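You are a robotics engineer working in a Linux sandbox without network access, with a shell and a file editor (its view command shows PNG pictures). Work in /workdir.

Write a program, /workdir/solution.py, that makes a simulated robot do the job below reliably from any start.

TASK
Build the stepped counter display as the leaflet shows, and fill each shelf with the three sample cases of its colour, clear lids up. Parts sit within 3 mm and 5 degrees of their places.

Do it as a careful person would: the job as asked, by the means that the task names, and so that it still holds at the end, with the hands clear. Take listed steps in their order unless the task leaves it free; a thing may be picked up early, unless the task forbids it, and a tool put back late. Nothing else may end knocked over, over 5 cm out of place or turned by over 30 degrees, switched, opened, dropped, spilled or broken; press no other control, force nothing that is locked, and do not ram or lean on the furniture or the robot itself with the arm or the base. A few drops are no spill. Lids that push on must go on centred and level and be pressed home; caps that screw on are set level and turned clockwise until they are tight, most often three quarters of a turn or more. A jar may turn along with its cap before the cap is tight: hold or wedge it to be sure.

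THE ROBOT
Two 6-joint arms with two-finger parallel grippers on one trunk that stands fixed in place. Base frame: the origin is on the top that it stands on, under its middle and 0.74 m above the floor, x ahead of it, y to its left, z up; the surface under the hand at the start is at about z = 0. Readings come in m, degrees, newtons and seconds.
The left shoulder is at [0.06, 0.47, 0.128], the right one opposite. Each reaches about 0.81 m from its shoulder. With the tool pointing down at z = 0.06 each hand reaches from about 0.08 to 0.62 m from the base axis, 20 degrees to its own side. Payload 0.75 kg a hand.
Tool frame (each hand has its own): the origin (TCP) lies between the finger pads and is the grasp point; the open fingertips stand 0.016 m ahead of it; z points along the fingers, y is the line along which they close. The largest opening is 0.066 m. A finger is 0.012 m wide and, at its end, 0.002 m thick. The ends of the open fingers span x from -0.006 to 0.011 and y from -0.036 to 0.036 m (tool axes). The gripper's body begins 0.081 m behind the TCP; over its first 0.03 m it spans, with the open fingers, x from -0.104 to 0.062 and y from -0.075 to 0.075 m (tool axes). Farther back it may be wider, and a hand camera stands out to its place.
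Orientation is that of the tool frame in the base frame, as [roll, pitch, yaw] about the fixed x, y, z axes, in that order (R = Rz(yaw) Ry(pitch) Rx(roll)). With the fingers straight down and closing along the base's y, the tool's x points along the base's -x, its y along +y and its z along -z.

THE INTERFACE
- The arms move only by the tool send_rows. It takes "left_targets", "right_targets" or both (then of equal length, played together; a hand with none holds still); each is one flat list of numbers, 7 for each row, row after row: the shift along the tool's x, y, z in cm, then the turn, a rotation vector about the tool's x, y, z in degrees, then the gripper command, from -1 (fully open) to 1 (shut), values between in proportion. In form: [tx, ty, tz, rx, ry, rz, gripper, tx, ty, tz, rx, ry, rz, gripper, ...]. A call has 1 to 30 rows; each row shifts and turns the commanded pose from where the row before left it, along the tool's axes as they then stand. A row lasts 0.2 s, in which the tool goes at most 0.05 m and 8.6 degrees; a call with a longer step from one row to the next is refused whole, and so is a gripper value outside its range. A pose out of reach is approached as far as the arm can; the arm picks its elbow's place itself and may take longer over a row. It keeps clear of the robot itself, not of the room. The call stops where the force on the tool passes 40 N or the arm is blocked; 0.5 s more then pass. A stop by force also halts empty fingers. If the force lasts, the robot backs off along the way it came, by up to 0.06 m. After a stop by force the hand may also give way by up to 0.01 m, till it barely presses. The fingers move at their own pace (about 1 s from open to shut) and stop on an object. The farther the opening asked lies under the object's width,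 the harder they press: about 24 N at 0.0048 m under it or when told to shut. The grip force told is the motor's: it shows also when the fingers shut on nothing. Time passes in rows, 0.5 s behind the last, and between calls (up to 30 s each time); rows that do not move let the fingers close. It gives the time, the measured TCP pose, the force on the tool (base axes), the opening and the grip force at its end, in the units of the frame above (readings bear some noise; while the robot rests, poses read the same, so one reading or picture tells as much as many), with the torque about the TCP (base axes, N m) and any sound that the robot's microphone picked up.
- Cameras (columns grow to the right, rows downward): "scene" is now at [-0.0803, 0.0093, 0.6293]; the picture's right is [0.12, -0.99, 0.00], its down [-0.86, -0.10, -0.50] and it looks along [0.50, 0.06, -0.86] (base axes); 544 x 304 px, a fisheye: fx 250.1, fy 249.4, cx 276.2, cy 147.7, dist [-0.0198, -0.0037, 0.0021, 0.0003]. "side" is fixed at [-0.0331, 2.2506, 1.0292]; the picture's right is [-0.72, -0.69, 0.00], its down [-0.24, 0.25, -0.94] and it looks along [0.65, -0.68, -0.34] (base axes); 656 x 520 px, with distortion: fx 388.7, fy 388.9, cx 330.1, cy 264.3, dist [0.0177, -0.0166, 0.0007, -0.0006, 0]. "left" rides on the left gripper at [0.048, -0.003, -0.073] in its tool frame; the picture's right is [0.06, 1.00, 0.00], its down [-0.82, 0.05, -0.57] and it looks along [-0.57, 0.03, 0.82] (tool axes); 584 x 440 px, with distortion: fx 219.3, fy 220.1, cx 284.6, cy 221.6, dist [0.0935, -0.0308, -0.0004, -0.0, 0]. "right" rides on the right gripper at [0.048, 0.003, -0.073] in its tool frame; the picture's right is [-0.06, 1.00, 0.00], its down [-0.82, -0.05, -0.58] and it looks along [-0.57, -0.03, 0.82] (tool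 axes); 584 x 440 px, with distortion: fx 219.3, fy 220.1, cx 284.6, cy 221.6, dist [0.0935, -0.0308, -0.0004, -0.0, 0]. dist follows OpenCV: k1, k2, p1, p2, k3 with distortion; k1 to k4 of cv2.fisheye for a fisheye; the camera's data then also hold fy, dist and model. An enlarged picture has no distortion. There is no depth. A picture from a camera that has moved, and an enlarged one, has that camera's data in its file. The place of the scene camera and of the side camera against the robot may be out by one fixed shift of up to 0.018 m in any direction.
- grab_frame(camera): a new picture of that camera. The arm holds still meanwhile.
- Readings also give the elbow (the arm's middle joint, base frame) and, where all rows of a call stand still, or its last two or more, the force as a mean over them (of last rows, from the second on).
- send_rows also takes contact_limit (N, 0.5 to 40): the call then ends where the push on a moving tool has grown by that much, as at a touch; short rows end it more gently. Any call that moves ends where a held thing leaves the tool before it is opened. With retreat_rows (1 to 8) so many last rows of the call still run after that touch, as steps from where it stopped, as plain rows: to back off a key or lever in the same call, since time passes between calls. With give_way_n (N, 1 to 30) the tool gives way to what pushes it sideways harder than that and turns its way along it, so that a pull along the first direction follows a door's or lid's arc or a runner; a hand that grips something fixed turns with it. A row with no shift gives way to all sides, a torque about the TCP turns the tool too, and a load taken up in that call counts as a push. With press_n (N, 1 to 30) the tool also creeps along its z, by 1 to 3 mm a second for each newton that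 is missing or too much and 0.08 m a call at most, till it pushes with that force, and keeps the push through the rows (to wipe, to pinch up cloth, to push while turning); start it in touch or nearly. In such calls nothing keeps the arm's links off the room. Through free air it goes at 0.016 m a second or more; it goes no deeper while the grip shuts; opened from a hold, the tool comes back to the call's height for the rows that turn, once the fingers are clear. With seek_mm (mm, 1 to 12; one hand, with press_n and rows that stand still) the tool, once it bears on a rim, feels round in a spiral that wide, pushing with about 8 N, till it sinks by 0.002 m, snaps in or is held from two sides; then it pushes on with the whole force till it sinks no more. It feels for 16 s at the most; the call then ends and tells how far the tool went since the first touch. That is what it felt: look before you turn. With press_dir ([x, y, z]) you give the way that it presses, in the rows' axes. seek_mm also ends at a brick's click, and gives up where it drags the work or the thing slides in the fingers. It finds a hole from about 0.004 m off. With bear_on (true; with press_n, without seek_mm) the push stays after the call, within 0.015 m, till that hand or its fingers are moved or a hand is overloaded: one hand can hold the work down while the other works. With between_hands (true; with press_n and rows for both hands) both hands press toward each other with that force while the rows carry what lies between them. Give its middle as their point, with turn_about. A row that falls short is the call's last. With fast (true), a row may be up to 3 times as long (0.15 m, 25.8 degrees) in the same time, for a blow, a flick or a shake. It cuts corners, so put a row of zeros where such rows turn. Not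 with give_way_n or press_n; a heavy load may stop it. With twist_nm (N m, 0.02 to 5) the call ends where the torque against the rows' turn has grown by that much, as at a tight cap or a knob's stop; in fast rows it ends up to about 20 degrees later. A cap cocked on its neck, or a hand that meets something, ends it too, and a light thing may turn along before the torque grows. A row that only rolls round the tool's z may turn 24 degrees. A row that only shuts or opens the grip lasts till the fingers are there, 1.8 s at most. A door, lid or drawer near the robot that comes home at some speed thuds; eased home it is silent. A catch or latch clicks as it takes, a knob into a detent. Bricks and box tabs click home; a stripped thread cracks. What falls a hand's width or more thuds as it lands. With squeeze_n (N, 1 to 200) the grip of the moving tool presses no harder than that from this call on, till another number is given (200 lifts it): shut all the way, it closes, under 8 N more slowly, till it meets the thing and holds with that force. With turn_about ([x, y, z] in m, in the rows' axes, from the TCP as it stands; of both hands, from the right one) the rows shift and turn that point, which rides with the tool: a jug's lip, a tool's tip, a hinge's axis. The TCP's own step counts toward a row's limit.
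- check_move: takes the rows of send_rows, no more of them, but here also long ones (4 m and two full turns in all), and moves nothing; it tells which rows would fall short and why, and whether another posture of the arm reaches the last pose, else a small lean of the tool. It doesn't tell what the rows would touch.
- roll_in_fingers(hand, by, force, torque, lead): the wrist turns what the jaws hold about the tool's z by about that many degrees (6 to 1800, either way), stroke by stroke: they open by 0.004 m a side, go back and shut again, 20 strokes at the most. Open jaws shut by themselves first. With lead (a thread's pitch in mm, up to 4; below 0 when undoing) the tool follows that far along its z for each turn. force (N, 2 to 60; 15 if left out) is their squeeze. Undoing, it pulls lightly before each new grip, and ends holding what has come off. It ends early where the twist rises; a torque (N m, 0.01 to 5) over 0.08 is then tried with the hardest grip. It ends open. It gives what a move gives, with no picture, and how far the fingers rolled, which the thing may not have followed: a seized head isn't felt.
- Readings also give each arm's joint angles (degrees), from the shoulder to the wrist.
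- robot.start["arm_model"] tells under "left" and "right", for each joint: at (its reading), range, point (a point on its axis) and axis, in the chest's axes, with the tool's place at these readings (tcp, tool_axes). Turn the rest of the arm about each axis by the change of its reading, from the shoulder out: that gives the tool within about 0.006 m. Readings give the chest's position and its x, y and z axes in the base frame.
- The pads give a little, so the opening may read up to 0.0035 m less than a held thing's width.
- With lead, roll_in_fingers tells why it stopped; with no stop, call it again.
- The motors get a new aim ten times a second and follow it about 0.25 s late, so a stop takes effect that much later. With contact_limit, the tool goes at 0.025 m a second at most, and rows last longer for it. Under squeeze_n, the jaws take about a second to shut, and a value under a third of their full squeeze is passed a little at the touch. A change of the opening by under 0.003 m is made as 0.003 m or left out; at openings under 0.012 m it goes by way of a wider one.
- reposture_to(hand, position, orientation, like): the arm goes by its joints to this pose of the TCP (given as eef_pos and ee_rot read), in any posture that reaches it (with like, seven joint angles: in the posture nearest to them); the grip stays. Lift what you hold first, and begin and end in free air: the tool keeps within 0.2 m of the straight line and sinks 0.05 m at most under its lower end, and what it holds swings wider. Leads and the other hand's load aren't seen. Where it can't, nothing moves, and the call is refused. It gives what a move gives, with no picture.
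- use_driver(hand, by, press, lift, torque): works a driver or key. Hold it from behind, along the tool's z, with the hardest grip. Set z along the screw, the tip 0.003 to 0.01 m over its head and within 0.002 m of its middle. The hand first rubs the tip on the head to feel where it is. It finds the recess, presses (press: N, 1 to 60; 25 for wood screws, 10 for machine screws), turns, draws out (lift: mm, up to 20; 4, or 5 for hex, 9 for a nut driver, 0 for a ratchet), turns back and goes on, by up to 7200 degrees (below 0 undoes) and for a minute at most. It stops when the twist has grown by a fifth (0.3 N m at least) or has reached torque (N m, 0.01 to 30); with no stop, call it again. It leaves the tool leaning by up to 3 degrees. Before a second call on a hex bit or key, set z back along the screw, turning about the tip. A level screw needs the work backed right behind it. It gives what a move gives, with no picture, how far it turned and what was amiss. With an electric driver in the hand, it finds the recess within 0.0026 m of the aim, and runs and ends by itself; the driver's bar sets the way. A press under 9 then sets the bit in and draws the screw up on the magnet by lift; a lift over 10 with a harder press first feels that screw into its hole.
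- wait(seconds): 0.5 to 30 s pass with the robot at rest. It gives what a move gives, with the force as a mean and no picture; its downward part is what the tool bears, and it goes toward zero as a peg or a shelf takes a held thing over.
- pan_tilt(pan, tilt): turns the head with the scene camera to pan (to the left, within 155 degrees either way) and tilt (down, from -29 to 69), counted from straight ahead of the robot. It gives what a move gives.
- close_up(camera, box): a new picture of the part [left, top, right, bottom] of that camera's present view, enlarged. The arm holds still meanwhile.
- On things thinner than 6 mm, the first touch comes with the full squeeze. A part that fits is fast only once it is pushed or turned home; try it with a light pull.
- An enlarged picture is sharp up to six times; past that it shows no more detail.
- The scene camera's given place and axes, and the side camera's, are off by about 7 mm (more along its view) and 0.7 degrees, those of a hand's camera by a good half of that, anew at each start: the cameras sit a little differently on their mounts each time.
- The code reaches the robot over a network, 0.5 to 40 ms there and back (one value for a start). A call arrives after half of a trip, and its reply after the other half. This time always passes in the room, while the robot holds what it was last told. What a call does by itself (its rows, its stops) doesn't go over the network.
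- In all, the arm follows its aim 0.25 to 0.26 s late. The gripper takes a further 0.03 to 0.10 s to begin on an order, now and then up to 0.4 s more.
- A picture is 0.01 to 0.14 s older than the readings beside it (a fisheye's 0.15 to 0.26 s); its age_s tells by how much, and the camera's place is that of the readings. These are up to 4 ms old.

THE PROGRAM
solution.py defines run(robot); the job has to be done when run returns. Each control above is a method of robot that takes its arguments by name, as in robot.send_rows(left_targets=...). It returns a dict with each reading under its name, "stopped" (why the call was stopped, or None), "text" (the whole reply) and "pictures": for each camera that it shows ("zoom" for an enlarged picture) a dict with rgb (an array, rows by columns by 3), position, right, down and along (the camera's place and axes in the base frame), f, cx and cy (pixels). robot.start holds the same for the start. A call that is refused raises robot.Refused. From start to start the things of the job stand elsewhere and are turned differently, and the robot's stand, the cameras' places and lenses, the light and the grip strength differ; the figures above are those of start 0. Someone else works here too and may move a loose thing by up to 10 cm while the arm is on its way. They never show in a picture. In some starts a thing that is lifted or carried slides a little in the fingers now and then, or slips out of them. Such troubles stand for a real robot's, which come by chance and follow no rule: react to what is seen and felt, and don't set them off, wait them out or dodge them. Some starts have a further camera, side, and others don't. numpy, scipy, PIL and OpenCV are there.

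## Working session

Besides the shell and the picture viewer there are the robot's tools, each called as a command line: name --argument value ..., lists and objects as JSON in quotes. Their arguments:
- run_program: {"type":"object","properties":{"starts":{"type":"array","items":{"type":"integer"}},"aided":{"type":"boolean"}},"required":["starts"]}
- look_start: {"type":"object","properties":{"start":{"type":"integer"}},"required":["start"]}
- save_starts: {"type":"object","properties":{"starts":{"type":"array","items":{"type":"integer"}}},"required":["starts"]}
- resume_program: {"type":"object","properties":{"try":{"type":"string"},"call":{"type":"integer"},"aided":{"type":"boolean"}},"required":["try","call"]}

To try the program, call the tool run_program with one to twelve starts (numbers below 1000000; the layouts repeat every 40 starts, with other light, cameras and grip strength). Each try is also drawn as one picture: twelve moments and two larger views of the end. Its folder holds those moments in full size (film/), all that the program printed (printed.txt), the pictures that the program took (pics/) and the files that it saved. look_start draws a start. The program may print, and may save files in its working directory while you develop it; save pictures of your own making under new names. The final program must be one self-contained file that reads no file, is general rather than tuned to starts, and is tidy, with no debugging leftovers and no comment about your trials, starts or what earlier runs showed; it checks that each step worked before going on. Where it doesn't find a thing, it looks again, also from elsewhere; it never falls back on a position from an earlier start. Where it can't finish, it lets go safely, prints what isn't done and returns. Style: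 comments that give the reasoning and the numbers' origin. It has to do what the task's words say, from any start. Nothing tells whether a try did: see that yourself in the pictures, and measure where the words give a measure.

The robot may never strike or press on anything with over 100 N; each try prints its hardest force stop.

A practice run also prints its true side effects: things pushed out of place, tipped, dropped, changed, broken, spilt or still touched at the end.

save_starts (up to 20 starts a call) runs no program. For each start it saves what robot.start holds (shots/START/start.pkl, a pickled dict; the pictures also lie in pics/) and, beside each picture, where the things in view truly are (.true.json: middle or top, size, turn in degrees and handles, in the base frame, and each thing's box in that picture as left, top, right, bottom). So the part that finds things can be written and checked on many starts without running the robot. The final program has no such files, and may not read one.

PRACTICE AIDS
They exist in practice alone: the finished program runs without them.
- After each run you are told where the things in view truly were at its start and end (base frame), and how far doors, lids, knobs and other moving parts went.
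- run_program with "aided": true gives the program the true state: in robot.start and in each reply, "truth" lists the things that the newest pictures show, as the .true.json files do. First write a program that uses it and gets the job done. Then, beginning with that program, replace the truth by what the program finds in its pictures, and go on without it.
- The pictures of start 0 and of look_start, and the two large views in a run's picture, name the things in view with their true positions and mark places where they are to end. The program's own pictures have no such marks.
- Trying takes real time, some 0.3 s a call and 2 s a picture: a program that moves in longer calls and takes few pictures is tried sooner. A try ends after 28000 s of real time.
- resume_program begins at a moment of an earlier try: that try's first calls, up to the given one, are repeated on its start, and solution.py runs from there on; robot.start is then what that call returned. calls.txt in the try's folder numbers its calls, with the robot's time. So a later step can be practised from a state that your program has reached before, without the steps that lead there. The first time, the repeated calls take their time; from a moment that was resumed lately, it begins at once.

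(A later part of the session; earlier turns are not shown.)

```bash
cd /workdir; cat src/d_shapes.py src/e_arm.py
```

```text
from c_vision import *


# ------------------------------------------------------------------ the things (mm, measured in enlarged pictures)

CHEEK_Y = 88  # grooves and slots lie this far from the middle
BOARD, RIDGE = 9, 21  # heights of the plinth's board and of the ridges that hold the grooves
STEPS = {'pink': (60, 24), 'teal': (8, 46), 'yellow': (-44, 68)}  # the leaflet's order; tab's x and tread's height
POCKETS, POCKET_FLOOR, SHELF_TOP = (54, -54, 0), 4, 9.9  # the middle one is filled last
FORK_X, FORK_FLOOR, TONGUE = -77, 82, 10
TRAY_FLOOR = 4
WORN = 0.35  # the wooden parts' edges are rounded, so they show this much lower


def plinth_shape():
    """x runs along the grooves."""
    s = Shape(turns=2)
    s.ring(96, 103, 0)
    s.ring(96, 103, BOARD - 2 * WORN, 'in')
    s.posts(96, 103, 0, BOARD)
    s.box((-96, 96), (-103, 103), (0, BOARD - 2 * WORN))
    for y in (-CHEEK_Y, CHEEK_Y):
        s.ring(92.7, 9.4, BOARD, 'out', 6.5, (0, y))
        s.ring(92.7, 9.3, RIDGE - WORN, 'in', 6.5, (0, y))
        s.ring(88.4, 4.9, RIDGE - WORN, None, 0, (0, y))
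        s.ring(86.4, 3.25, 18.4, 'out', 0, (0, y))
        for k in (-1, 1):
            wall = [(3.25, BOARD), (3.25, 18.4), (4.9, RIDGE - WORN), (9.3, RIDGE - WORN), (9.3, BOARD)]
            s.hull([(x, y + k * w, z) for x in (-88, 88) for w, z in wall])
            s.hull([(k * x, y + m * w, z) for m in (-1, 1) for x, w in ((88.4, 8.8), (92.7, 3.9)) for z in (BOARD, RIDGE - WORN)])
    return s


def cheek_shape():
    """x points to the low end."""
    s = Shape()
    outline = [(-86, 0), (86, 0)]
    for x, tread in STEPS.values():
        tread -= WORN
        tab = [(x + 8.8, tread), (x + 8.8, tread + 7), (x + 7.1, tread + 10),
               (x - 7.1, tread + 10), (x - 8.8, tread + 7), (x - 8.8, tread)]
        outline += [(x + 26, tread), *tab, (x - 26, tread)]
        s.box((-86, x + 26), (-3, 3), (0, tread))
        s.hull([(a, y, z) for a, z in tab for y in (-3, 3)])
    s.box((-86, -70), (-3, 3), (0, FORK_FLOOR))
    for k, end in ((1, -70), (-1, -86)):
        prong = [(end, 102 - WORN), (FORK_X + k * 3.65, 102 - WORN), (FORK_X + k * 2.55, 99), (FORK_X + k * 2.55, FORK_FLOOR)]
        outline += prong[::k]
        s.hull([(x, y, z) for x, z in prong + [(end, FORK_FLOOR)] for y in (-3, 3)])
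    for (x, z), (x2, z2) in zip(outline, outline[1:] + outline[:1]):
        s.line((x, -3, z), (x, 3, z))
        for y in (-3, 3):
            s.line((x, y, z), (x2, y, z2), (0, -y * (z == z2 > 0), 0))
    return s


def shelf_shape():
    """y runs along the shelf."""
    s = Shape(turns=2)
    s.ring(24, 100, 0, 'up')
    s.ring(24, 100, SHELF_TOP, 'in')
    s.posts(24, 100, 0, SHELF_TOP)
    s.box((-24, 24), (-100, 100), (0, POCKET_FLOOR))
    for y in POCKETS:
        s.ring(18.2, 18.2, SHELF_TOP, 'out', 0, (0, y))
        s.ring(18.2, 18.2, POCKET_FLOOR, None, 0, (0, y))
    for k in (-1, 1):
        s.ring(9.5, 3.55, SHELF_TOP, 'out', 0, (0, k * (CHEEK_Y + 0.1)))
        s.box((k * 18.2, k * 24), (-100, 100), (0, SHELF_TOP))
        s.box((-24, 24), (k * 18.2, k * 35.8), (0, SHELF_TOP))
        s.box((-24, 24), (k * 72.2, k * 100), (0, SHELF_TOP))
    return s


def case_shape():
    """A coloured base under a clear lid, each 9 high and bevelled at its outer face."""
    s = Shape(turns=4)
    for half, z, rich in ((17.5, 2.2, 'up'), (17.5, 9, 'in'), (16.4, 9, 'out'), (17.5, 16, None), (15.5, 18, None)):
        s.ring(half, half, z, rich, half - 12.65)
    corners = [(a * x, b * y) for a in (-1, 1) for b in (-1, 1) for x, y in ((17.5, 14.5), (14.5, 17.5))]
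    s.hull([(x, y, z) for x, y in corners for z in (0, 9)])
    s.hull([(x, y, z) for x, y in corners for z in (9, 18)], clear=True)
    return s


def header_shape():
    """y runs along the sign, which is printed on both faces. Its tongue goes between the cheeks."""
    s = Shape(turns=2)
    tongue = [(-84.2, TONGUE), (-84.2, 3), (-82.5, 0), (82.5, 0), (84.2, 3), (84.2, TONGUE)]
    top = list(rounded(100, 37.5, 7.4)[:8] + (0, 37.5))
    rim, panel = np.array(top + [(-100, TONGUE)] + tongue + [(100, TONGUE)]), rounded(90, 24.3) + (0, 46.3)
    for x, outline in product((-2, 2), (rim, panel)):
        for a, b in zip(outline, np.roll(outline, -1, 0)):
            s.line((x, *a), (x, *b), np.cross((1, 0, 0), (0, *(b - a))) * (outline is panel))
    s.hull([(x, y, z) for y, z in rim[[0, 3, 4, 7, 8, -1]] for x in (-2, 2)])
    s.hull([(x, y, z) for y, z in tongue for x in (-2, 2)])
    s.painted = np.array(list(product((0,), range(-84, 85, 8), range(36, 65, 4)))) * MM
    return s


def tray_shape(half_y):
    s = Shape(turns=2)
    s.ring(140, half_y, 0, None, 12)
    s.ring(138.5, half_y - 1.5, 10, None, 10.5)
    s.box((-140, 140), (-half_y, half_y), (0, TRAY_FLOOR))
    for k in (-1, 1):
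        s.box((k * 136, k * 140), (-half_y, half_y), (0, 10))
        s.box((-140, 140), (k * (half_y - 4), k * half_y), (0, 10))
    return s


def easel_shape():
    """The leaflet's stand: a board that leans back from its foot line, on a plate, with two props."""
    s = Shape()
    s.line((-152, -210, 263), (-152, 210, 263))
    s.line((0, -210, 3), (0, 210, 3))
    s.line((-192.5, -210, 2), (-192.5, 210, 2))
    for k in (-1, 1):
        s.line((0, k * 210, 3), (-152, k * 210, 263))
        s.line((0, k * 210, 2), (-192.5, k * 210, 2))
        s.line((-180, k * 127.3, 2), (-120, k * 127.3, 205))
    s.hull([(x - d, y, z) for x, z in ((0, 3), (-152, 263)) for y in (-210, 210) for d in (0, 2)])
    return s


def holder_shape(half_x, half_y, height):
    """The slotted block on a tray in which a cheek or the header stands at first."""
    s = Shape()
    s.ring(half_x, half_y, 0, None, 5)
    s.ring(half_x, half_y, height, None, 5)
    s.box((-half_x, half_x), (-half_y, half_y), (0, height))
    return s


def finger_shape(side):
    """One finger in the tool frame with the grip shut: a wedge that widens from its tip to its carriage.

    Its edges are the three that outline it in the hand's camera, fitted to that camera's pictures.
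    """
    s = Shape()
    near, far = (9.55, side * 0.25, 16), (-0.55, side * 0.25, 16)
    s.line(near, far)
    s.line(far, (-12.2, side * 3.2, -19))
    s.line((10.15, side * 2.2, 13), (16.6, side * 15.95, -19))
    s.hull([(x, side * y, 16 - back) for back in (0, 60, 73) for x in (-0.8 - 0.33 * back, 9.5 + 0.28 * back)
            for y in (0.08 * back, min(1 + 0.44 * back, 27.5))])
    s.box((-19, 24), (side * 2, side * 27.5), (-78, -57))
    return s


def hand_shape():
    """Slide rail, camera, camera bracket and motor housing in the tool frame."""
    s = Shape()
    s.box((-20, 25), (-75, 75), (-103, -78))
    s.box((36, 62), (-24, 24), (-92, -74))
    s.box((-104, 60), (-25, 25), (-140, -98))
    s.box((-30, 30), (-30, 30), (-215, -98))
    return s


def upper_arm_shape():
    s = Shape()
    s.box((-24, 24), (-50, 50), (-30, 315))
    s.box((-24, 85), (-42, 42), (275, 325))
    return s


def forearm_shape():
    s = Shape()
    s.box((-24, 24), (-46, 46), (-25, 200))
    s.box((-24, 24), (-32, 32), (200, 325))
    return s


def block_shape(xs, ys, zs):
    s = Shape()
    s.box(xs, ys, zs)
    return s
from b_chain import *
from d_shapes import *


# ------------------------------------------------------------------ an arm

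OPEN = 66  # mm


class Trouble(Exception):
    """A step did not go as planned; the caller looks again and tries anew."""


class Lost(Trouble):
    def __init__(self, thing):
        super().__init__(f'the {thing.name} is not where it was')
        self.thing = thing


class BadHold(Trouble):
    """The held part has to be set down and taken anew."""


class Figure:
    """The solids of an arm, for telling what it hides and what it would touch."""

    def __init__(self, chain, parent=None):
        self.chain = chain
        self.hand = Body('hand', hand_shape(), parent=parent)
        self.fingers = [Body('finger', finger_shape(side), parent=self.hand) for side in (-1, 1)]
        self.links = [Body('upper arm', upper_arm_shape()), Body('forearm', forearm_shape())]
        self.gripper = [self.hand] + self.fingers
        self.bodies = self.gripper + self.links

    def follow(self, opening):
        """Sets fingers and links to go with the hand's pose."""
        for finger, side in zip(self.fingers, (-1, 1)):
            finger.local = pose((0, side * opening / 2 * MM, 0))
        for link, T in zip(self.links, self.chain.links(self.chain.joints(self.hand.T))):
            link.local = T


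class Bias:
    """By how much a hand's true pose is off from its reading: a shift and a turn about the TCP, in base axes.

    A few fixed causes explain it to about 1 mm and 0.3 degrees, and each look with the hand's camera tells of
    them: where the shoulder is as the scene camera has it, where the hand's camera is, and the joints' zeros.
    """
    SHOULDER = np.diag([10, 10, 5]) * MM
    SCATTER = spread(1.5, 0.4)

    def __init__(self, chain):
        self.chain, self.looks = chain, []
        self.causes, self.normal = np.zeros(14), np.eye(14)
        self.rest = 0  # what the last look found beyond these causes; it holds only near there

    def slopes(self, read):
        """The bias that each cause gives when it is of the usual size."""
        upper, fore, wrist, _ = self.chain.links(self.chain.joints(read))
        shifts = [*self.SHOULDER, *(2 * MM * read[:3, :3].T)]
        turns = [((1, 0, 0), upper, 0.5), ((0, 1, 0), upper, 0.5), (UP, upper, 1.5), (upper[:3, 1], upper, 0.8),
                 (fore[:3, 1], fore, 0.8), (fore[:3, 2], wrist, 3), (wrist[:3, 1], wrist, 1.8), (wrist[:3, 2], wrist, 3)]
        return np.transpose([np.r_[shift, 0, 0, 0] for shift in shifts] + [
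            np.r_[np.cross(axis, (read - link)[:3, 3]), axis] * degrees * DEG for axis, link, degrees in turns])

    def true(self, read):
        bias = from_step(self.slopes(read) @ self.causes + self.rest)
        return pose(read[:3, 3] + bias[:3, 3], bias[:3, :3] @ read[:3, :3])

    def read(self, true):
        read = true
        for _ in range(3):
            read = read @ inv(self.true(read)) @ true
        return read

    def learn(self, read, true):
        """Takes in a look. One that does not agree with the others gets little weight."""
        bias = to_step(pose((true - read)[:3, 3], true[:3, :3] @ read[:3, :3].T))
        self.looks.append(np.c_[self.slopes(read), bias] / self.SCATTER[:, None])
        looks, trust = np.array(self.looks), np.ones(len(self.looks))
        for _ in range(4):
            sums = np.einsum('n,nij,nik->jk', trust, looks, looks)
            self.normal = np.eye(14) + sums[:-1, :-1]
            self.causes = np.linalg.solve(self.normal, sums[:-1, -1])
            trust = 1 / (1 + (norm(looks @ np.r_[self.causes, -1]) / 3) ** 4)
        self.rest = bias - self.slopes(read) @ self.causes

    def doubt(self, read):
        """The spread of the hand's pose, in its own axes, before it has looked from there."""
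        slopes = np.kron(np.eye(2), read[:3, :3].T) @ self.slopes(read)
        return np.linalg.cholesky(slopes @ np.linalg.solve(self.normal, slopes.T) + np.diag(spread(3, 1) ** 2))


class Arm:
    """Moves a hand to true poses.

    Three poses differ: the command, the reading (which trails the command, as the joints are soft) and
    the true pose (which is off from the reading by a bias that the hand's camera measures).
    """

    def __init__(self, robot, name):
        self.robot, self.name = robot, name
        self.side = 1 if name == 'left' else -1
        self.motors, self.chain = Chain(self.side), Chain(self.side)  # for commands and readings; for true poses
        self.bias = Bias(self.motors)
        self.reading = Body('reading')
        self.figure, self.ghost = Figure(self.chain, self.reading), Figure(self.chain)
        self.hand = self.figure.hand
        self.parking = pose((0.33, 0.5 if name == 'left' else -0.42, 0.27), DOWN)  # beside the work, short of the wall
        self.parked = Figure(self.chain, Body('parking', local=self.parking))
        self.parked.follow(OPEN)
        self.pads = Body('pads', local=pose(TIP), parent=self.hand)  # a held thing rides on these
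        self.held, self.origin, self.asked = None, None, OPEN  # origin: where the held thing was taken, and off what
        self.note(robot.start)
        self.command = self.reading.T
        self.lens = robot.start['pictures'][name]
        self.lens_pose = inv(self.reading.T) @ camera_pose(self.lens)
        self.mount = Body('camera mount', local=pose(self.lens_pose[:3, 3]), parent=self.hand)
        self.white = None

    def note(self, reply):
        turn = Rotation.from_euler('xyz', reply[self.name + '_ee_rot'], degrees=True).as_matrix()
        self.reading.local = pose(reply[self.name + '_eef_pos'], turn)
        self.hand.put(self.bias.true(self.reading.T), self.reading)
        self.opening = reply[self.name + '_gripper_width'] / MM
        self.figure.follow(self.opening)

    @property
    def at_work(self):
        return gap(self.hand.T, self.parking)[0] > 40

    def remember_bias(self):
        self.bias.learn(self.reading.T, self.hand.T)
        self.chain.shoulder = self.motors.shoulder + Bias.SHOULDER @ self.bias.causes[:3]

    def joints_for(self, T):
        """What the joints read when the hand is truly at T."""
        return self.motors.joints(self.bias.read(T))

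    def slack(self, T):
        return self.motors.slack(self.motors.joints(T @ inv(self.bias.true(T)) @ T))

    def lag(self, q, way=0):
        """By how much the joints stand past their aim: gravity pulls them on, friction holds them back on their way."""
        elbow_out = norm((self.motors.links(q)[1][:3, 3] - self.motors.shoulder)[:2])
        sag = np.array([0, 0.62 + 3.1 * elbow_out, 0.4, 0, 0.2, 0])
        friction = np.array([0.15, 0.45 + 1.6 * elbow_out, 0.4, 0.2, 0.2, 0.1])
        return sag - friction * np.tanh(np.asarray(way) / 0.3)

    def follow(self, poses, lead=0, step_mm=25):
        """Takes the hand through these true poses without feedback. lead: degrees to add against a load."""
        q, stops = self.motors.joints(self.reading.T), []
        for T in poses:
            onward = self.joints_for(T)
            if np.abs(onward - q).max() > 0.1:
                stops += [stop - self.lag(stop, onward - q) + lead for stop in (q, onward)]
            q = onward
        self.swing(stops or [q - self.lag(q)], step_mm)

    def rise(self, by):
        """Lifts the hand by so many mm, at first straight up."""
        T = self.hand.T
        self.follow([shifted(T, UP * 0.4 * by * MM), self.chain.raised(T, T[2, 3] + by * MM)], step_mm=7)

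    def descend(self, T):
        """From well above T, first comes over it and then goes straight down."""
        if self.hand.T[2, 3] - T[2, 3] > 0.015:
            self.follow([self.chain.raised(T, self.hand.T[2, 3] - 0.003), T], step_mm=10)

    def relax(self):
        """Takes away any push, so that the hand does not spring aside when it lets go."""
        self.follow([])

    def reposture(self, T):
        """Moves by the joints, after which the command is known exactly. If that is refused, the reading stands in."""
        angles = Rotation.from_matrix(T[:3, :3]).as_euler('xyz', degrees=True)
        self.command = self.reading.T
        with suppress(self.robot.Refused):
            self.note(self.robot.reposture_to(hand=self.name, position=T[:3, 3].tolist(), orientation=angles.tolist()))
            self.command = T

    def play(self, poses, step_mm=45, step_degrees=8):
        """Commands these poses, one a row; a longer step than given is split."""
        grip = float(np.clip(1 - 2 * self.asked / OPEN, -1, 1))
        rows, places = [], []
        for T in poses:
            way, start = to_step(inv(self.command) @ T), self.command
            count = int(max(np.divide(gap(start, T), (step_mm, step_degrees)))) + 1
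            for k in range(count):
                onward = start @ from_step(way * (k + 1) / count)
                step, self.command = to_step(inv(self.command) @ onward), onward
                rows.append([*(step[:3] * 100), *(step[3:] / DEG), grip])
                places.append(onward[:3, 3])
        for first in range(0, len(rows), 30):
            reply = self.robot.send_rows(**{self.name + '_targets': np.ravel(rows[first:first + 30]).tolist()})
            self.note(reply)
            # A row that falls short ends the call, too.
            why = reply['stopped'] or ('out of reach' in reply['text'] and 'a pose is out of reach')
            if why:
                if self.held and 'left the tool' in why:
                    # The arm follows its aim 0.25 s late, so the part fell about a row and a half back along the way.
                    row = norm(places - self.reading.T[:3, 3]).argmin()
                    self.held.put(shifted(self.held.T, 0.75 * (places[max(row - 2, 0)] - places[row])), self.pads)
                self.reposture(self.reading.T)
                raise Trouble(f'the {self.name} arm stopped: {why}')

    def line(self, T, step_mm=10):
        """Moves the command straight to T."""
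        self.play([T], step_mm, 4)

    def push(self, by, step_mm=10):
        """Shifts the command by so many mm."""
        self.line(shifted(self.command, np.array(by) * MM), step_mm)

    def swing(self, stops, step_mm=25):
        """Moves the command by the joints through these postures."""
        poses, q = [], self.motors.joints(self.command)
        for stop in np.clip(stops, *Chain.RANGE):
            poses += [self.motors.tool(between) for between in self.motors.between(q, stop, step_mm, 6)]
            q = stop
        self.play(poses)

    def grip(self, opening):
        self.asked = opening
        self.play([self.command])

    def feels(self, width):
        """Whether the shut fingers hold something that wide; their pads give by a millimetre or more."""
        return max(width - 4.5, width / 3) < self.opening < width + 2.5

    def correct(self, body, goal, near_degrees):
        """One correction of the command toward the goal for a body that rides on the hand.

        Turns shake the joints, so there is none while the angle is good enough.
        """
        at = body.T[:3, 3]
        by = 0.75 * (goal[:3, 3] - at)
        askew = gap(body.T, goal)[1] > near_degrees
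        turn = Rotation.from_matrix(goal[:3, :3] @ body.T[:3, :3].T) ** (0.85 * askew)
        lever = self.hand.T[:3, 3] - at
        self.line(pose(self.command[:3, 3] + by + turn.apply(lever) - lever, turn.as_matrix() @ self.command[:3, :3]))

    def steer(self, goal, near_mm=1.0, near_degrees=1.0, tries=8, body=None, upright=0.5):
        """Corrects till the hand, or a body on it, is at the goal, and tells whether it got there.

        A miss in height counts less (upright), as the shoulder's friction is the greatest.
        """
        body = body or self.hand
        for _ in range(tries):
            log('  steer', show(inv(goal) @ body.T))
            if norm((goal[:3, 3] - body.T[:3, 3]) * (1, 1, upright)) < near_mm * MM and gap(body.T, goal)[1] < near_degrees:
                return True
            self.correct(body, goal, near_degrees)
        return False

    def room(self, T, opening, obstacles, enough, load=None):
        """The clearance (mm) of the arm with its hand at T. load: a held shape and its pose in the hand."""
        self.ghost.hand.local = T
        self.ghost.follow(opening)
        carried = [Body('load', *load, parent=self.ghost.hand)] if load else []
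        return clearance(self.ghost.bodies + carried, obstacles, enough * MM) / MM
```

```bash
cd /workdir; cat src/f_scene.py
```

```text
from e_arm import *


# ------------------------------------------------------------------ finding the things

TABLE = np.array([[0.22, -0.56], [0.72, 0.56]])  # the part of the table's top where things are looked for
HOLDERS = {'cheek': (92, 8, 12), 'header': (8, 105, 25)}
# The parts, those first that hide others or stand free: name, colour and how many.
KINDS = [('shelf', 'yellow', 1), ('shelf', 'pink', 1), ('cheek', 'wood', 2), ('header', 'blue', 1), ('shelf', 'teal', 1),
         *(('case', colour, 3) for colour in STEPS)]
GRIPPED = {name: count for name, _, count in KINDS}
LEVEL = spread((1, 1, 0.2), (0.05, 0.05, 0.5))  # how well a thing that stands level is known after a fit
SEATED = spread((0.4, 0.3, 0.2), (0.3, 0.1, 0.2))  # and a part on the display
# The share of a thing's edges that has to show where it is believed to be; about half of what a good view gives.
CLEAR = {'plinth': 0.38, 'cheek': 0.42, 'shelf': 0.5, 'case': 0.36, 'header': 0.45, 'tray': 0.4, 'easel': 0.25}


def on_table(point):
    return ((point[:2] > TABLE[0]) & (point[:2] < TABLE[1])).all()


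class Scene:
    """What is known of the things on the table. Their frame is that of the scene camera, set level."""

    def __init__(self, robot):
        self.robot = robot
        self.left, self.right = self.arms = Arm(robot, 'left'), Arm(robot, 'right')
        self.shapes = {'plinth': plinth_shape(), 'cheek': cheek_shape(), 'shelf': shelf_shape(), 'case': case_shape(),
                       'header': header_shape(), 'easel': easel_shape(),
                       'board': block_shape((-96, 96), (-103, 103), (0, BOARD))}
        self.things, self.views, self.doubted = [], [], []
        self.head = self.lens = self.white = None
        self.fallen = None  # the part that last left the fingers or the display, where it probably lies
        self.level = False

    def named(self, name, colour=None):
        return [thing for thing in self.things if thing.name == name and colour in (None, thing.colour)]

    @property
    def plinth(self):
        return self.named('plinth')[0]

    def missing(self, part):
        return len(self.named(part.name, part.colour)) < GRIPPED[part.name]

    def strays(self):
        return [part for part in [self.fallen] if part and self.missing(part)]

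    def blockers(self):
        return self.things + self.left.figure.bodies + self.right.figure.bodies

    def aim_head(self, pan, tilt):
        self.robot.pan_tilt(pan=pan, tilt=tilt)
        self.robot.wait(seconds=0.5)
        self.lens = self.robot.grab_frame(camera='scene')['pictures']['scene']
        self.head = Body('head', local=pose(self.lens['position']))

    def scene_view(self, points, aspect=1.0, least=70):
        turn = pose(turn=camera_pose(self.lens)[:3, :3])
        box = box_around(carry(inv(self.head.T @ turn), points), self.lens, aspect, least)
        picture = self.robot.close_up(camera='scene', box=box)['pictures']['zoom']
        camera = Body('camera', local=pose(turn=camera_pose(picture)[:3, :3]), parent=self.head)
        if self.white is None:
            view = View(picture, camera)
            grid = np.stack(np.meshgrid(*np.linspace(*TABLE, 60).T, 0), -1)[:, :, 0]
            self.white = white_of(view.sample(view.rgb, view.project(grid)))
        return View(picture, camera, self.white)

    def hand_view(self, arm, points=None, least=130):
        """The hand camera's view of the points, or all of its view."""
        box = [0, 0, *arm.lens['rgb'].shape[1::-1]]
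        if points is not None:
            eye = arm.mount.T @ pose(turn=arm.lens_pose[:3, :3])
            box = box_around(carry(inv(eye), points), arm.lens, box[3] / box[2], least)
        picture = self.robot.close_up(camera=arm.name, box=box)['pictures']['zoom']
        if arm.white is None:
            arm.white = white_of(picture['rgb'].astype(float))
        camera = Body('camera', local=pose(turn=(inv(arm.reading.T) @ camera_pose(picture))[:3, :3]), parent=arm.mount)
        return View(picture, camera, arm.white)

    def find_fingers(self, arm):
        """The camera sits some mm off its given place; the outline of the open fingers shows where it is.

        They are nearly as dark as the trays. So the hand turns, and each pixel is taken where it is brightest.
        """
        fingers, views = arm.figure.fingers, []
        for turn in (0, 80, 40, -80, -40):
            arm.follow([arm.parking @ flat(0, 0, 0, turn)])
            arm.note(self.robot.wait(seconds=0.5))
            views.append(self.hand_view(arm, carry(arm.hand.T, np.array(list(product((-15, 20), (-55, 55), (-5, 25)))) * MM)))
        arm.follow([arm.parking])
        # All below a third of the table's brightness is made equal, which hides the edges within the fingers.
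        rgb, (cx, cy) = np.max([view.rgb for view in views], 0).clip(50), views[0].centre
        view = View({'rgb': rgb, 'f': views[0].f, 'cx': cx, 'cy': cy}, views[0].camera)
        fit = Fit([(view, fingers)], {arm.mount: spread(4.5, 0.45)}, [])
        starts = [[pose(arm.lens_pose[:3, 3] + arm.lens_pose[:3, 2] * ahead * MM, rot('z', turn))]
                  for ahead, turn in product(range(-16, 17, 2), (-0.7, 0, 0.7))]
        fit.search(view, fingers, 60, starts, keep=30).refine()
        self.last_fit = fit  # DBG
        log('fingers', round(fit.quality(), 2), show(arm.mount.local @ pose(-arm.lens_pose[:3, 3])))

    def wide_view(self):
        self.views.append(self.scene_view(np.array(list(product((0.12, 0.74), (-0.55, 0.55), (0,)))), 0.6))
        return self.views[-1]

    def closer(self, centre, reach):
        """A sharp view of everything within reach of the centre, from this survey's pictures if one has it."""
        cube = np.array(list(product((-1, 1), (-1, 1), (-0.2, 0.4))))
        for view in self.views:
            if view.f > 700 and view.shows(centre + cube * reach):
                return view
        self.views.append(self.scene_view(centre + cube * max(1.1 * reach, 0.15)))
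        return self.views[-1]

    def unexplained(self, view, thing):
        """The pixels of the thing's colour that no other thing accounts for, with letters and glints filled in."""
        # Wood and yellow are alike, and they also show in the print and in glints on other parts.
        others = [other for other in self.things if other.colour and not other.rides_on(thing)
                  and thing.colour in ('wood', 'yellow', other.colour)]
        size = 1 + int(view.f / 600)
        mask = cv2.morphologyEx(view.coloured(thing.colour).astype(np.uint8), cv2.MORPH_CLOSE, np.ones((4 * size - 1,) * 2))
        return mask & ~view.covered(others, grow=size)

    def blobs(self, thing):
        """Middles of the unexplained patches of the thing's colour, largest first."""
        patches = []
        for view in self.views:
            _, _, stats, middles = cv2.connectedComponentsWithStats(self.unexplained(view, thing))
            points = view.on_level(middles[1:], thing.shape.middle[2])
            areas = stats[1:, cv2.CC_STAT_AREA] * (norm(points - view.camera.T[:3, 3]) / view.f) ** 2
            patches += [(a, p) for a, p in zip(areas, points) if a > 0.06 * thing.shape.radius ** 2 and on_table(p)]
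        blobs = []
        for _, point in sorted(patches, key=lambda patch: -patch[0]):
            if all(norm(point - other) > 0.25 * thing.shape.radius + 0.005 for other in blobs):
                blobs.append(point)
        return blobs

    def colour_share(self, view, thing):
        """How much of what the view should show of a thing has its colour."""
        dots = carry(thing.T, thing.shape.painted)
        dots = dots[~hidden(dots, view.camera, [body for body in self.blockers() if body is not thing])]
        seen = view.sample(self.unexplained(view, thing), view.project(dots)[None]) if len(dots) else 0
        return np.sum(seen) / (len(dots) + 1)

    def family(self, thing):
        return [other for other in self.things if other.rides_on(thing) and other is not thing] + [thing]

    def floor_at(self, thing, point):
        """The height of what a thing stands on at this point: parts may be on a tray, the rest is on the table."""
        trays = self.named('tray')
        on_tray = not trays[1:] or any((np.abs(carry(inv(tray.T), point)) < tray.shape.corners.max(0))[:2].all()
                                       for tray in trays)
        return TRAY_FLOOR * MM * (thing.name in GRIPPED and on_tray)

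    def levelled(self, thing):
        """The thing's pose if it stands level on the table or its tray."""
        return flat(*thing.T[:2, 3], self.floor_at(thing, thing.T[:3, 3]), yaw_of(thing.T))

    def settle(self, thing):
        """Sets right what is certain about a thing's pose, so that small errors cannot add up; gives the rest's spread."""
        if thing.askew:
            return spread(2.5, 4)
        thing.local = self.levelled(thing) if thing.parent is None else thing.seat
        return LEVEL if thing.parent is None else SEATED

    def forget(self, thing):
        self.things = [other for other in self.things if not other.rides_on(thing)]

    def match(self, thing, view, starts, reach):
        """Fits a thing that is within reach of one of these poses, and tells how much of its edge shows."""
        bodies = self.family(thing)
        height, tilt = (1, 0.15) if self.level else (12, 0.6)
        thing.local = starts[len(starts) // 2]
        fit = Fit([(view, bodies)], {thing: spread((300, 300, height), (tilt, tilt, 1000))}, {*self.blockers(), thing})
        radius = reach * view.f / norm(thing.T[:3, 3] - view.camera.T[:3, 3])
        colour = {}
        if thing.colour:
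            # Where another thing is, this one may be hidden.
            others = view.covered([other for other in self.things if other.colour and other not in bodies])
            colour = dict(paint=self.unexplained(view, thing) + 0.5 * others,
                          judge=lambda: self.colour_share(view, thing) ** 2)
        fit.search(view, bodies, radius, [[start] for start in starts], **colour)
        # Now that the turn is right, a second search settles where along its long edges the thing lies.
        return fit.search(view, bodies, 30, keep=3, **colour).refine().quality()

    def turns(self, thing, view, centre):
        """The thing's poses at the centre, turned every way; from one to the next its ends move by 6 pixels."""
        step = min(6 * norm(centre - view.camera.T[:3, 3]) / (view.f * thing.shape.radius) / DEG, 15)
        period = 360 / len(thing.shape.alike) if not any(t.colour for t in self.family(thing)[:-1]) else 360
        return [flat(*centre[:2], self.floor_at(thing, centre), yaw) for yaw in np.arange(0, period, step)]

    def find(self, thing, given=None):
        """Tries the unexplained patches of the thing's colour till it fits one. given: the only view to use."""
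        shape, best = thing.shape, (0, thing.T)
        blobs = self.blobs(thing)[:5]
        # The near part of a thing may be hidden; then its middle lies nearer than that of its patch.
        for blob in blobs[:1] + [blob - (0.25 * shape.radius, 0, 0) for blob in blobs[:1]] + blobs[1:]:
            view = given or self.closer(blob, shape.radius + 0.01)
            quality = self.match(thing, view, self.turns(thing, view, blob), 0.015 + 0.35 * shape.radius)
            share = self.colour_share(view, thing)
            log(f'find {thing.name} {thing.colour} {(thing.T[:3, 3] / MM).round(1)} {yaw_of(thing.T):.0f} q{quality:.2f} c{share:.2f}')
            if share > 0.4 and quality > best[0] and on_table(thing.T[:3, 3]):
                best = quality, thing.T
            if best[0] > CLEAR[thing.name] + 0.12:
                break
        thing.local = best[1]
        return best[0] > CLEAR[thing.name]

    def find_new(self, name, colour, count=1, given=None):
        while len(self.named(name, colour)) < count:
            thing = Body(name, self.shapes[name], colour=colour)
            if name in HOLDERS and not self.named('tray')[1:]:
                self.things.append(Body('holder', holder_shape(*HOLDERS[name]), parent=thing))
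            if not self.find(thing, given):
                return self.forget(thing)
            self.things.append(thing)

    def refind(self, thing, reach):
        """Fits a thing, with all that is on it, within reach of where it was; tells whether it is there."""
        before = thing.local
        view = self.closer(thing.T[:3, 3], thing.shape.radius + reach) if thing.name != 'easel' else self.wide_view()
        turn = min(reach / thing.shape.radius / DEG, 30)
        starts = [before @ flat(0, 0, 0, yaw) for yaw in np.linspace(-turn, turn, 2 * int(turn / 3) + 3)]
        stayed = Fit([(view, self.family(thing))], {thing: 2 * LEVEL}, self.blockers()).refine().quality(), thing.local
        moved = self.match(thing, view, starts, reach), thing.local
        quality, thing.local = moved if moved[0] > stayed[0] + 0.04 else stayed
        share = self.colour_share(view, thing) if thing.colour else 1
        there = quality > CLEAR[thing.name] and share > 0.3
        log(f'refind {thing.name} {thing.colour} q{quality:.2f} c{share:.2f}', show(inv(before) @ thing.local), '' if there else 'GONE')
        thing.local = self.levelled(thing) if there else before
        return there

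    def resting(self, part):
        """The part's pose after it has sunk straight down onto what is under it."""
        ghost = Body(part.name, part.shape, part.T)
        while carry(ghost.T, part.shape.corners)[:, 2].min() > 0.002 and (room := clearance([ghost], self.things, 0.01)) > -0.001:
            ghost.local = shifted(ghost.T, -UP * max(room, 0.002))
        return ghost.T

    def room_at(self, points):
        """How far each point is from the table and the things, below 0 inside them."""
        return np.min([points[:, 2]] + [solid.distance(carry(inv(thing.T), points))
                                        for thing in self.things for solid in thing.shape.solids], 0)

    def can_lie(self, part):
        """Whether the part's pose is one of rest: neither in the air nor sunk into the table or another thing."""
        return np.mean(self.room_at(carry(part.T, part.shape.painted)) < 0) < 0.25 and gap(self.resting(part), part.T)[0] < 7

    def patch(self, view, part):
        """The pixels of the largest stray patch of the part's colour; a cheek in front does not cut it in two."""
        pixel = norm(part.T[:3, 3] - view.camera.T[:3, 3]) / view.f
        known = [thing for thing in self.things if thing.colour == part.colour or thing.name == 'header']
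        mask = view.coloured(part.colour) & ~view.covered(known, grow=int(0.003 / pixel))
        mask = cv2.morphologyEx(mask.astype(np.uint8), cv2.MORPH_OPEN, np.ones((int(0.003 / pixel) + 1,) * 2))
        labels = mask * cv2.connectedComponents(cv2.dilate(mask, np.ones((int(0.015 / pixel),) * 2)))[1]
        areas = np.bincount(labels[labels > 0], minlength=1) * pixel ** 2
        return (labels == areas.argmax()) & (areas.max() > 0.1 * part.shape.radius ** 2)

    def sight_fallen(self, part, view):
        """Moves a fallen part to about where its colour shows, if it does."""
        patch = self.patch(view, part)
        if not patch.any():
            return
        middle, sides, angle = cv2.minAreaRect(cv2.findNonZero(patch.astype(np.uint8)))
        if part.name != 'shelf':
            ray = np.array([view.on_level(middle, z) for z in np.arange(0.12, -0.004, -0.002)])
            part.local = flat(*ray[np.argmax(self.room_at(ray) < 0.004)], yaw_of(part.T))
            part.local = self.resting(part)
            return
        # A shelf's length lies in the plane through the eye and the patch's length; it may slope by up to 50 degrees.
        angle = (angle + 90 * (sides[1] > sides[0])) * DEG
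        ahead = unit(view.rays(middle))
        across = unit(np.cross(np.cross(ahead, view.rays(middle + np.array([np.cos(angle), np.sin(angle)]))), ahead))
        lengths = [across * np.cos(a) + ahead * np.sin(a) for a in np.arange(-75, 76, 3) * DEG]
        frames = [np.c_[unit(np.cross(y, UP)), y, unit(UP - y * y[2])] for y in lengths if abs(y[2]) < np.sin(50 * DEG)]
        guesses = []
        for z, roll in product((0.015, 0.06), range(-45, 46, 15)):
            fit = Fit([(view, [part])], {part: spread(20, 8)}, self.blockers() + [part])
            starts = [[pose(view.on_level(middle, z), frame @ rot('y', roll))] for frame in frames]
            fit.search(view, [part], 0.04 * view.f / norm(part.T[:3, 3] - view.camera.T[:3, 3]), starts, patch, keep=3)
            guesses.append(part.T)
        self.best_fallen(part, guesses, [view])

    def best_fallen(self, part, guesses, views):
        """Refines each guess at a fallen part's pose and keeps the best; tells how much of its edge shows."""
        results = []
        for part.local in guesses:
            for _ in range(2):
                fit = Fit([(view, [part]) for view in views], {part: np.r_[[0.004] * 3, part.shape.turns_by(0.0015)]},
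                          self.blockers() + [part]).hunt().refine()
            possible = self.can_lie(part)
            results.append((fit.merit(0.5 + 0.5 * possible), fit.quality() * possible, part.local))
        log('  guesses', [(round(float(m)), round(float(q), 2)) for m, q, _ in results])
        _, quality, part.local = max(results, key=lambda result: result[0])
        self.last_fit = fit.refine()  # DBG
        return quality

    def match_fallen(self, part, rest, views):
        """Fits a part that may have bounced and tipped from its pose at rest, and tells how much of its edge shows."""
        random, guesses = np.random.default_rng(0), [rest]
        for view, wild in product(views, (0.2, 0.5, 1, 1, 1.5)):
            steps = random.normal(size=(100, 6)) * np.r_[0.015, 0.015, 0.008, part.shape.turns_by(0.005) * (1, 1, 2)] * wild
            radius = 0.03 * view.f / norm(rest[:3, 3] - view.camera.T[:3, 3])
            fit = Fit([(view, [part]) for view in views], {part: spread(15, 6)}, self.blockers() + [part])
            fit.search(view, [part], radius, [[rest @ from_step(step)] for step in steps], ~view.covered(self.named(part.name)))
            guesses.append(part.T)
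        return self.best_fallen(part, guesses, views)

    def check_display(self):
        """Doubts those of the display's uppermost parts that the scene camera does not see on their seats."""
        parts = self.family(self.plinth)[:-1]
        if parts and not self.strays():  # a part that is not yet found may hide them
            view = self.scene_view(np.concatenate([carry(part.T, part.shape.corners) for part in parts]))
            for part in parts:
                self.settle(part)
            fit = Fit([(view, parts + [self.plinth])], {self.plinth: LEVEL, **{part: SEATED for part in parts}},
                      self.blockers()).refine()
            log('display', [(part.name[:2], round(float(fit.quality(part)), 2)) for part in parts])
            for part in parts:
                bears = any(other.parent is part or (part.name == 'cheek' and other.name == 'shelf') for other in parts)
                if not bears and fit.quality(part) < CLEAR[part.name] and fit.tally(part)[1] > 10 and part not in self.doubted:
                    self.doubted.append(part)
                    part.seat = None

    def verify(self):
        """Makes sure that each thing is where it was. A part that is not is forgotten, other things are followed."""
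        self.views = []
        self.wide_view()
        missing = []
        for thing in [thing for thing in self.things if thing.parent is None]:
            if not self.refind(thing, 0.008):
                missing.append(thing)
        for thing in missing:
            if thing.name in GRIPPED:
                self.forget(thing)
        for thing in missing:
            if thing.name not in GRIPPED and not self.refind(thing, 0.11) and thing is self.plinth:
                before = thing.local
                if not self.find(thing):
                    thing.local = before
                    raise Lost(thing)

    def find_parts(self):
        for kind in KINDS:
            self.find_new(*kind)

    def survey(self):
        self.verify()
        self.find_parts()
        self.check_display()

    def find_easel(self):
        """The leaflet stands between the robot and the work, facing away."""
        easel = Body('easel', self.shapes['easel'])
        starts = [flat(x, y, 0, yaw) for x, y, yaw in product(np.arange(0.24, 0.39, 0.028), np.arange(-0.24, 0.25, 0.03),
                                                              range(-18, 19, 3))]
        quality = self.match(easel, self.views[0], starts, 0.028)
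        log('easel', (easel.T[:3, 3] / MM).round(1), round(yaw_of(easel.T), 1), round(quality, 2))
        if quality > 0.25:
            self.things.append(easel)

    def find_tray(self, parts, half_y):
        """A tray lies under these parts and is turned as the first of them."""
        tray = Body('tray', tray_shape(half_y))
        centre = np.mean([part.T[:3, 3] for part in parts], 0)
        view = self.closer(centre, 0.17)
        starts = [flat(*centre[:2], 0, yaw_of(parts[0].T) + turn) for turn in range(-6, 7, 2)]
        quality = self.match(tray, view, starts, 0.14)
        log('tray', (tray.T[:3, 3] / MM).round(1), round(yaw_of(tray.T), 1), round(quality, 2))
        if quality > 0.25:
            self.things.append(tray)

    def level_head(self):
        """Corrects the scene camera's height and tilt: the things' sizes are known and they stand level,
        the plinth on the table and the rest on trays."""
        things = [thing for thing in self.things if thing.parent is None]
        fit = Fit([(view, [thing for thing in things if view.shows(thing.T[:3, 3])]) for view in self.views],
                  {self.head: spread((0, 0, 14), (0.8, 0.8, 0)),
                   **{thing: spread((30, 30, 0.2), (0.05, 0.05, 3)) for thing in things}}, self.blockers())
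        fit.believed[1:] = [flat(*thing.T[:2, 3], TRAY_FLOOR * MM * (thing.name != 'plinth'), yaw_of(thing.T))
                            for thing in things]
        fit.refine(((4, 1.8), (4, 1.5), (3, 1.0)))
        self.level = True
        log('head', (to_step(inv(fit.believed[0]) @ self.head.T) / [MM, MM, MM, DEG, DEG, DEG]).round(2))

    def first_survey(self):
        # The first aim has the table's working part in the middle of the picture; the others are for looking again.
        for aim in ((0, 46), (8, 38), (-8, 54)):
            self.things, self.views = [], []
            self.aim_head(*aim)
            self.wide_view()
            for kind in [('plinth', 'wood')] + KINDS[:3]:
                self.find_new(*kind)
            if all(self.named(name) for name in ('plinth', 'cheek', 'shelf')):
                break
        else:
            raise Trouble('the plinth or its parts are nowhere to be seen')
        self.level_head()
        self.find_easel()
        self.find_tray(self.named('cheek'), 150)
        self.find_new('header', 'blue')
        self.find_new('shelf', 'teal')
        self.find_tray(self.named('shelf') + self.named('header'), 120)
        for holder in self.named('holder'):
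            holder.put(holder.T, min(self.named('tray'), key=lambda tray: gap(tray.T, holder.T)[0], default=None))
        self.find_parts()
```

```bash
cd /workdir; cat src/g_plan.py
```

```text
from f_scene import *


# ------------------------------------------------------------------ choosing grasps and paths

def holds(tips, headings, leans, dip=0, extra=0.03):
    """Tool poses in a thing's frame, each with a cost: later tips and larger leans are less liked.

    dip: 5 where the given heights are those of the lower corner of a leaning fingertip, which is 10 mm wide.
    """
    return [(grasp(tip + UP * dip * abs(np.sin(lean * DEG)), heading, lean), extra * rank + 0.004 * abs(lean) + 0.25 * (lean < 0))
            for (rank, tip), heading, lean in product(enumerate(tips), headings, leans)]


# For each part: its width between the fingers, the openings to come in with, and the ways to hold it.
# The fingers close across faces that stay free when it is seated, near its centre of mass, and so low that it
# can slide a little and stay in them: a shelf just above the tray, a case just above a pocket's rim (5.9 mm) or,
# where that is in the way, above a tray's.
GRIPS = {
    'cheek': (6, (26,), holds([(-25, 0, 42), (-40, 0, 48), (-10, 0, 34)], (0, 180), (0, 8, 16, 24, 32))),
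    'shelf': (48, (62, 57), holds([(0, 0, 0.5), (0, -15, 0.5), (0, -30, 0.5)], (90,), range(-30, 36, 5), 5)),
    'case': (35, (52, 45), holds([(0, 0, 7.5), (0, 0, 11)], (180,), range(0, 46, 5), 5, 0.35)),
    'header': (4, (24,), holds([(0, y, 52) for y in (0, -20, -40)], (90,), range(0, 46, 5))),
}
# The same for sliding: the plinth by a ridge, a shelf by the wall between two pockets.
SLIDES = {
    'plinth': (18.8, (40,), holds([(x, CHEEK_Y, 13.5) for x in (0, 35, -35, 70, -70)], (0, 180), (0, 12, 24))),
    'shelf': (17.6, (30,), holds([(0, 27, 7.5)], (0, 180), (16, 24, 32, 40))),
}
# The hardest poses (0: of the left hand, 1: of the right) in the plinth's frame, for its two stands. The left arm
# sets the cheeks, with the grooves pointing at it. Then the right arm sets the shelves, their length pointing at
# it, and the left arm fills them from the front.
STAND_JOBS = {
    True: [(0, grasp((-25, y, BOARD + 42), 0, 16)) for y in (-CHEEK_Y, CHEEK_Y)],
    False: [(1, grasp((STEPS[colour][0], 0, BOARD + STEPS[colour][1] + 3.5), -90, 25)) for colour in ('pink', 'yellow')]
    + [(0, grasp((STEPS['yellow'][0], y, BOARD + STEPS['yellow'][1] + 15), 180, 35)) for y in POCKETS[:2]],
}
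WALL = Body('wall', block_shape((-300, 900), (-700, -585), (0, 900)))


class Planner(Scene):
    def __init__(self, robot):
        super().__init__(robot)
        self.tried = []  # the hand's poses in the grasps since a part was last fitted

    def freshness(self, T):
        """A factor on a grasp's merit, so that one which has come to nothing is not made again and again."""
        return 0.6 ** sum(np.less(gap(T, other), (12, 7)).all() for other in self.tried)

    def other(self, arm):
        return self.left if arm is self.right else self.right

    def bulky(self, arm):
        """What the whole arm has to stay well clear of. While it works, the other arm is parked."""
        return self.named('easel') + [WALL] + self.other(arm).parked.bodies

    def parts(self, but=None):
        return [thing for thing in self.things + self.strays() if thing.name != 'easel' and thing is not but]

    def ease(self, arm, T, opening, parts=None):
        """How well the arm can stand with its hand at T: 1 with room to spare, below 0 not at all."""
        ease = min(arm.slack(T) / 18, 1) if arm.chain.slack(arm.chain.joints(T)) > -6 else -1
        if ease > 0:
            ease = min(ease, (arm.room(T, opening, self.bulky(arm), 28) - 8) / 20)
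        if ease > 0:
            ease = min(ease, (arm.room(T, opening, self.parts() if parts is None else parts, 5) - 0.5) / 4.5)
        return ease

    def choose(self, arm, thing, seat):
        """The best way for the arm to take a thing and to set it on its seat.

        Gives the merit, the hand's pose in the thing's frame, the opening, and the seat as the thing will be turned.
        """
        _, openings, ways = GRIPS[thing.name]
        best = (0, None, None, None)
        # The fingers may touch the tray round a shelf, and anything on the last 3 mm down to a seat.
        stand, nearly = shifted(thing.T, UP * 0.003 * (thing.name == 'shelf')), shifted(seat, UP * 0.003)
        for hold, cost in sorted(ways, key=lambda way: way[1]):
            if 1 - cost <= best[0]:
                break
            set_down, last = max(((self.ease(arm, nearly @ turn @ hold, openings[-1], self.parts(thing)), turn)
                                  for turn in thing.shape.alike), key=lambda option: option[0])
            if set_down <= 0:
                continue
            for first, (rank, opening) in product(thing.shape.alike, enumerate(openings)):
                take = self.ease(arm, stand @ first @ hold, opening)
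                merit = (0.7 * min(take, set_down) + 0.15 * (take + set_down)) * (1 - cost - 0.1 * rank)
                merit *= self.freshness(thing.T @ first @ hold)
                if take > 0 and merit > best[0]:
                    best = merit, first @ hold, opening, seat @ last @ inv(first)
        return best

    def load_of(self, arm):
        return (arm.held.shape, inv(arm.hand.T) @ arm.held.T) if arm.held else None

    def hover_over(self, arm, T, least=30):
        """The lowest pose over T from which the arm's unknown errors cannot bring it into touch with anything."""
        for height in np.arange(least, 121, 10) * MM:
            above = arm.chain.raised(T, T[2, 3] + height)
            if arm.room(above, arm.asked, self.parts(arm.held), 16, self.load_of(arm)) >= 16:
                break
        return above

    def lookouts(self, arm, point, distances=(0.15, 0.19)):
        """Poses, the best first, from which the hand's camera has a point of the table in view above its fingers."""
        options = []
        for heading, lean, back in product(range(0, 360, 30), (0, 15, 30), distances):
            T = grasp(np.array(point) / MM, heading, lean) @ pose((0, 0, -back))
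            ease = self.ease(arm, T, arm.asked)
            if ease > 0.3 and arm.room(T, arm.asked, self.parts(), back / 4 / MM) > back / 5 / MM:
                options.append((ease - 0.01 * lean - 2 * back - 0.003 * abs(arm.chain.joints(T)[5]), T))
        return [T for _, T in sorted(options, key=lambda option: -option[0])]

    def route(self, arm, goal):
        """Poses that lead straight up, over and down to the goal: the lowest way with 25 mm to spare, or the roomiest."""
        chain, start = arm.chain, arm.hand.T
        obstacles, load = self.parts(arm.held) + self.bulky(arm) + self.other(arm).figure.bodies, self.load_of(arm)
        options = []
        for height in max(start[2, 3], goal[2, 3]) + np.array([0, 0.02, 0.04, 0.06, 0.09, 0.12, 0.15]):
            up, down = ([chain.raised(T, z) for z in np.linspace(T[2, 3], height, int((height - T[2, 3]) / 0.05) + 2)[1:]]
                        for T in (start, goal))
            over = [chain.tool(q) for q in chain.between(chain.joints(up[-1]), chain.joints(down[-1]), 20, 10)]
            room = 25
            for T in up[1:] + over + down[1:]:
                room = arm.room(T, arm.asked, obstacles, room, load)
            options.append((room - 20 * height, up + down[::-1] + [goal]))
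            if room >= 25:
                break
        return max(options, key=lambda option: option[0])[1]

    # ---- where the plinth should stand, and how it gets there

    def plinth_room(self, T):
        """How far (mm) the plinth's board at T is from trays, easel and loose things."""
        others = [thing for thing in self.things if not thing.rides_on(self.plinth) and thing.name != 'holder']
        return clearance([Body('board', self.shapes['board'], T)], others, 12 * MM) / MM

    def reach_slack(self, T, for_cheeks):
        """How well the arms' joints do their work on the plinth at T (1: ample, 0: tight)."""
        return min(self.arms[k].chain.slack(self.arms[k].chain.joints(T @ hand)) for k, hand in STAND_JOBS[for_cheeks]) / 40

    def stand_merit(self, T, for_cheeks):
        """The same, with the arms' room beside the leaflet taken into account."""
        room = min(self.arms[k].room(T @ hand, 45, self.named('easel'), 40) for k, hand in STAND_JOBS[for_cheeks])
        return min(self.reach_slack(T, for_cheeks), (room - 8) / 32)

    def best_stand(self, for_cheeks):
        """The merit of the free pose of the plinth that best suits the arms, and that pose."""
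        yaws = range(-90, -19, 10) if for_cheeks else range(110, 171, 10)
        stands = [flat(x, y, 0, yaw) for x, y, yaw in product(np.arange(0.42, 0.57, 0.01), np.arange(-0.1, 0.06, 0.01), yaws)]
        best = (-np.inf, None)
        for merit, T in sorted(((self.reach_slack(T, for_cheeks), T) for T in stands), key=lambda stand: -stand[0]):
            if merit <= best[0]:
                break
            merit = min(merit, (self.plinth_room(T) - 4) / 8 + 0.3)
            if merit > best[0]:
                best = max(best, (min(merit, self.stand_merit(T, for_cheeks)), T), key=lambda stand: stand[0])
        return best

    def plinth_way(self, goal, turn):
        """Poses of the plinth from here to the goal, turning by so many degrees and dodging what is near."""
        start, enough = self.plinth.T, min(self.plinth_room(goal), 6)
        count = int(max(gap(start, goal)[0] / 15, abs(turn) / 10)) + 1
        dodges = sorted((np.array([x, y, 0]) * MM for x, y in product(range(0, 25, 6), range(-30, 31, 5))), key=norm)
        way = [start]
        for part in np.arange(1, count + 1) / count:
            T = flat(*(start[:2, 3] * (1 - part) + goal[:2, 3] * part), 0, yaw_of(start) + turn * part)
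            best = (-np.inf, T)
            for dodge in dodges:
                room = self.plinth_room(shifted(T, dodge)) - 0.05 * norm(dodge) / MM
                best = max(best, (room, shifted(T, dodge)), key=lambda option: option[0])
                if room > enough - 0.1:
                    break
            way.append(best[1])
        return way

    def best_stroke(self, thing, way):
        """The arm and the hold that slide a thing farthest along its way, and how many steps of it they manage."""
        _, (opening,), ways = SLIDES[thing.name]
        fixed = [other for other in self.parts() if not other.rides_on(thing)]
        riders = [Body(rider.name, rider.shape, way[0] @ inv(thing.T) @ rider.T) for rider in self.family(thing)[:-1]]
        best = (0, None, None, 0)
        for arm, (hold, cost), turn in product(self.arms, ways, thing.shape.alike):
            hands = [T @ turn @ hold for T in way]
            postures = np.array([arm.chain.joints(T) for T in hands])
            slacks = np.array([arm.chain.slack(q) for q in postures])
            fine = slacks > 6
            fine[1:] &= np.abs(np.diff(postures, axis=0)).max(1) < 40
            count = np.cumprod(fine).sum() - 1
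            cost = 1 - (1 - cost) * self.freshness(hands[0]) * np.clip(slacks[0] / 20, 0, 1)
            if count - cost <= best[0] or self.ease(arm, hands[0], opening, fixed + riders) < 0.3:
                continue
            count = next((k for k in range(count) if self.ease(arm, hands[k + 1], opening, fixed) < 0.3), count)
            if count - cost > best[0]:
                best = count - cost, arm, turn @ hold, count
        return best[1:]

    def plinth_turn(self, goal, period):
        """Which way round to turn the plinth: the one that leaves least undone, then the one with fewer strokes."""
        short = wrap(yaw_of(goal) - yaw_of(self.plinth.T), period)
        options = []
        for turn in (short, short - np.sign(short) * period):
            way, strokes, count = self.plinth_way(goal, turn), 0, 1
            while count and len(way) > 1:
                count = self.best_stroke(self.plinth, way)[2]
                way, strokes = way[count:], strokes + 1
            options.append((max(len(way), 2), strokes, abs(turn), turn))
        return min(options)[-1]

    def best_push(self, easel, far):
        """The arm, and its poses before and after, that push the easel back by so many mm with shut fingers.

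        They touch the board low down, lest it tip, and at its middle, lest it turn.
        """
        best = (0, None, None, None)
        for arm, z, heading, lean in product(self.arms, (25, 50), (0, 180), range(-30, 31, 10)):
            # The board leans back by 30 degrees, and a fingertip reaches 6 mm from its middle.
            touch = grasp((6 - z * np.tan(30 * DEG), 0, z), heading, lean)
            before, after = (easel.T @ shifted(touch, (ahead * MM, 0, 0)) for ahead in (18, -far))
            merit = min(self.ease(arm, before, 0), arm.chain.slack(arm.chain.joints(after)) / 18) * (1 - z / 200)
            if merit > best[0] and arm.room(after, 0, self.parts(), 5) >= 5:
                best = merit, arm, before, after
        return best[1:]
```

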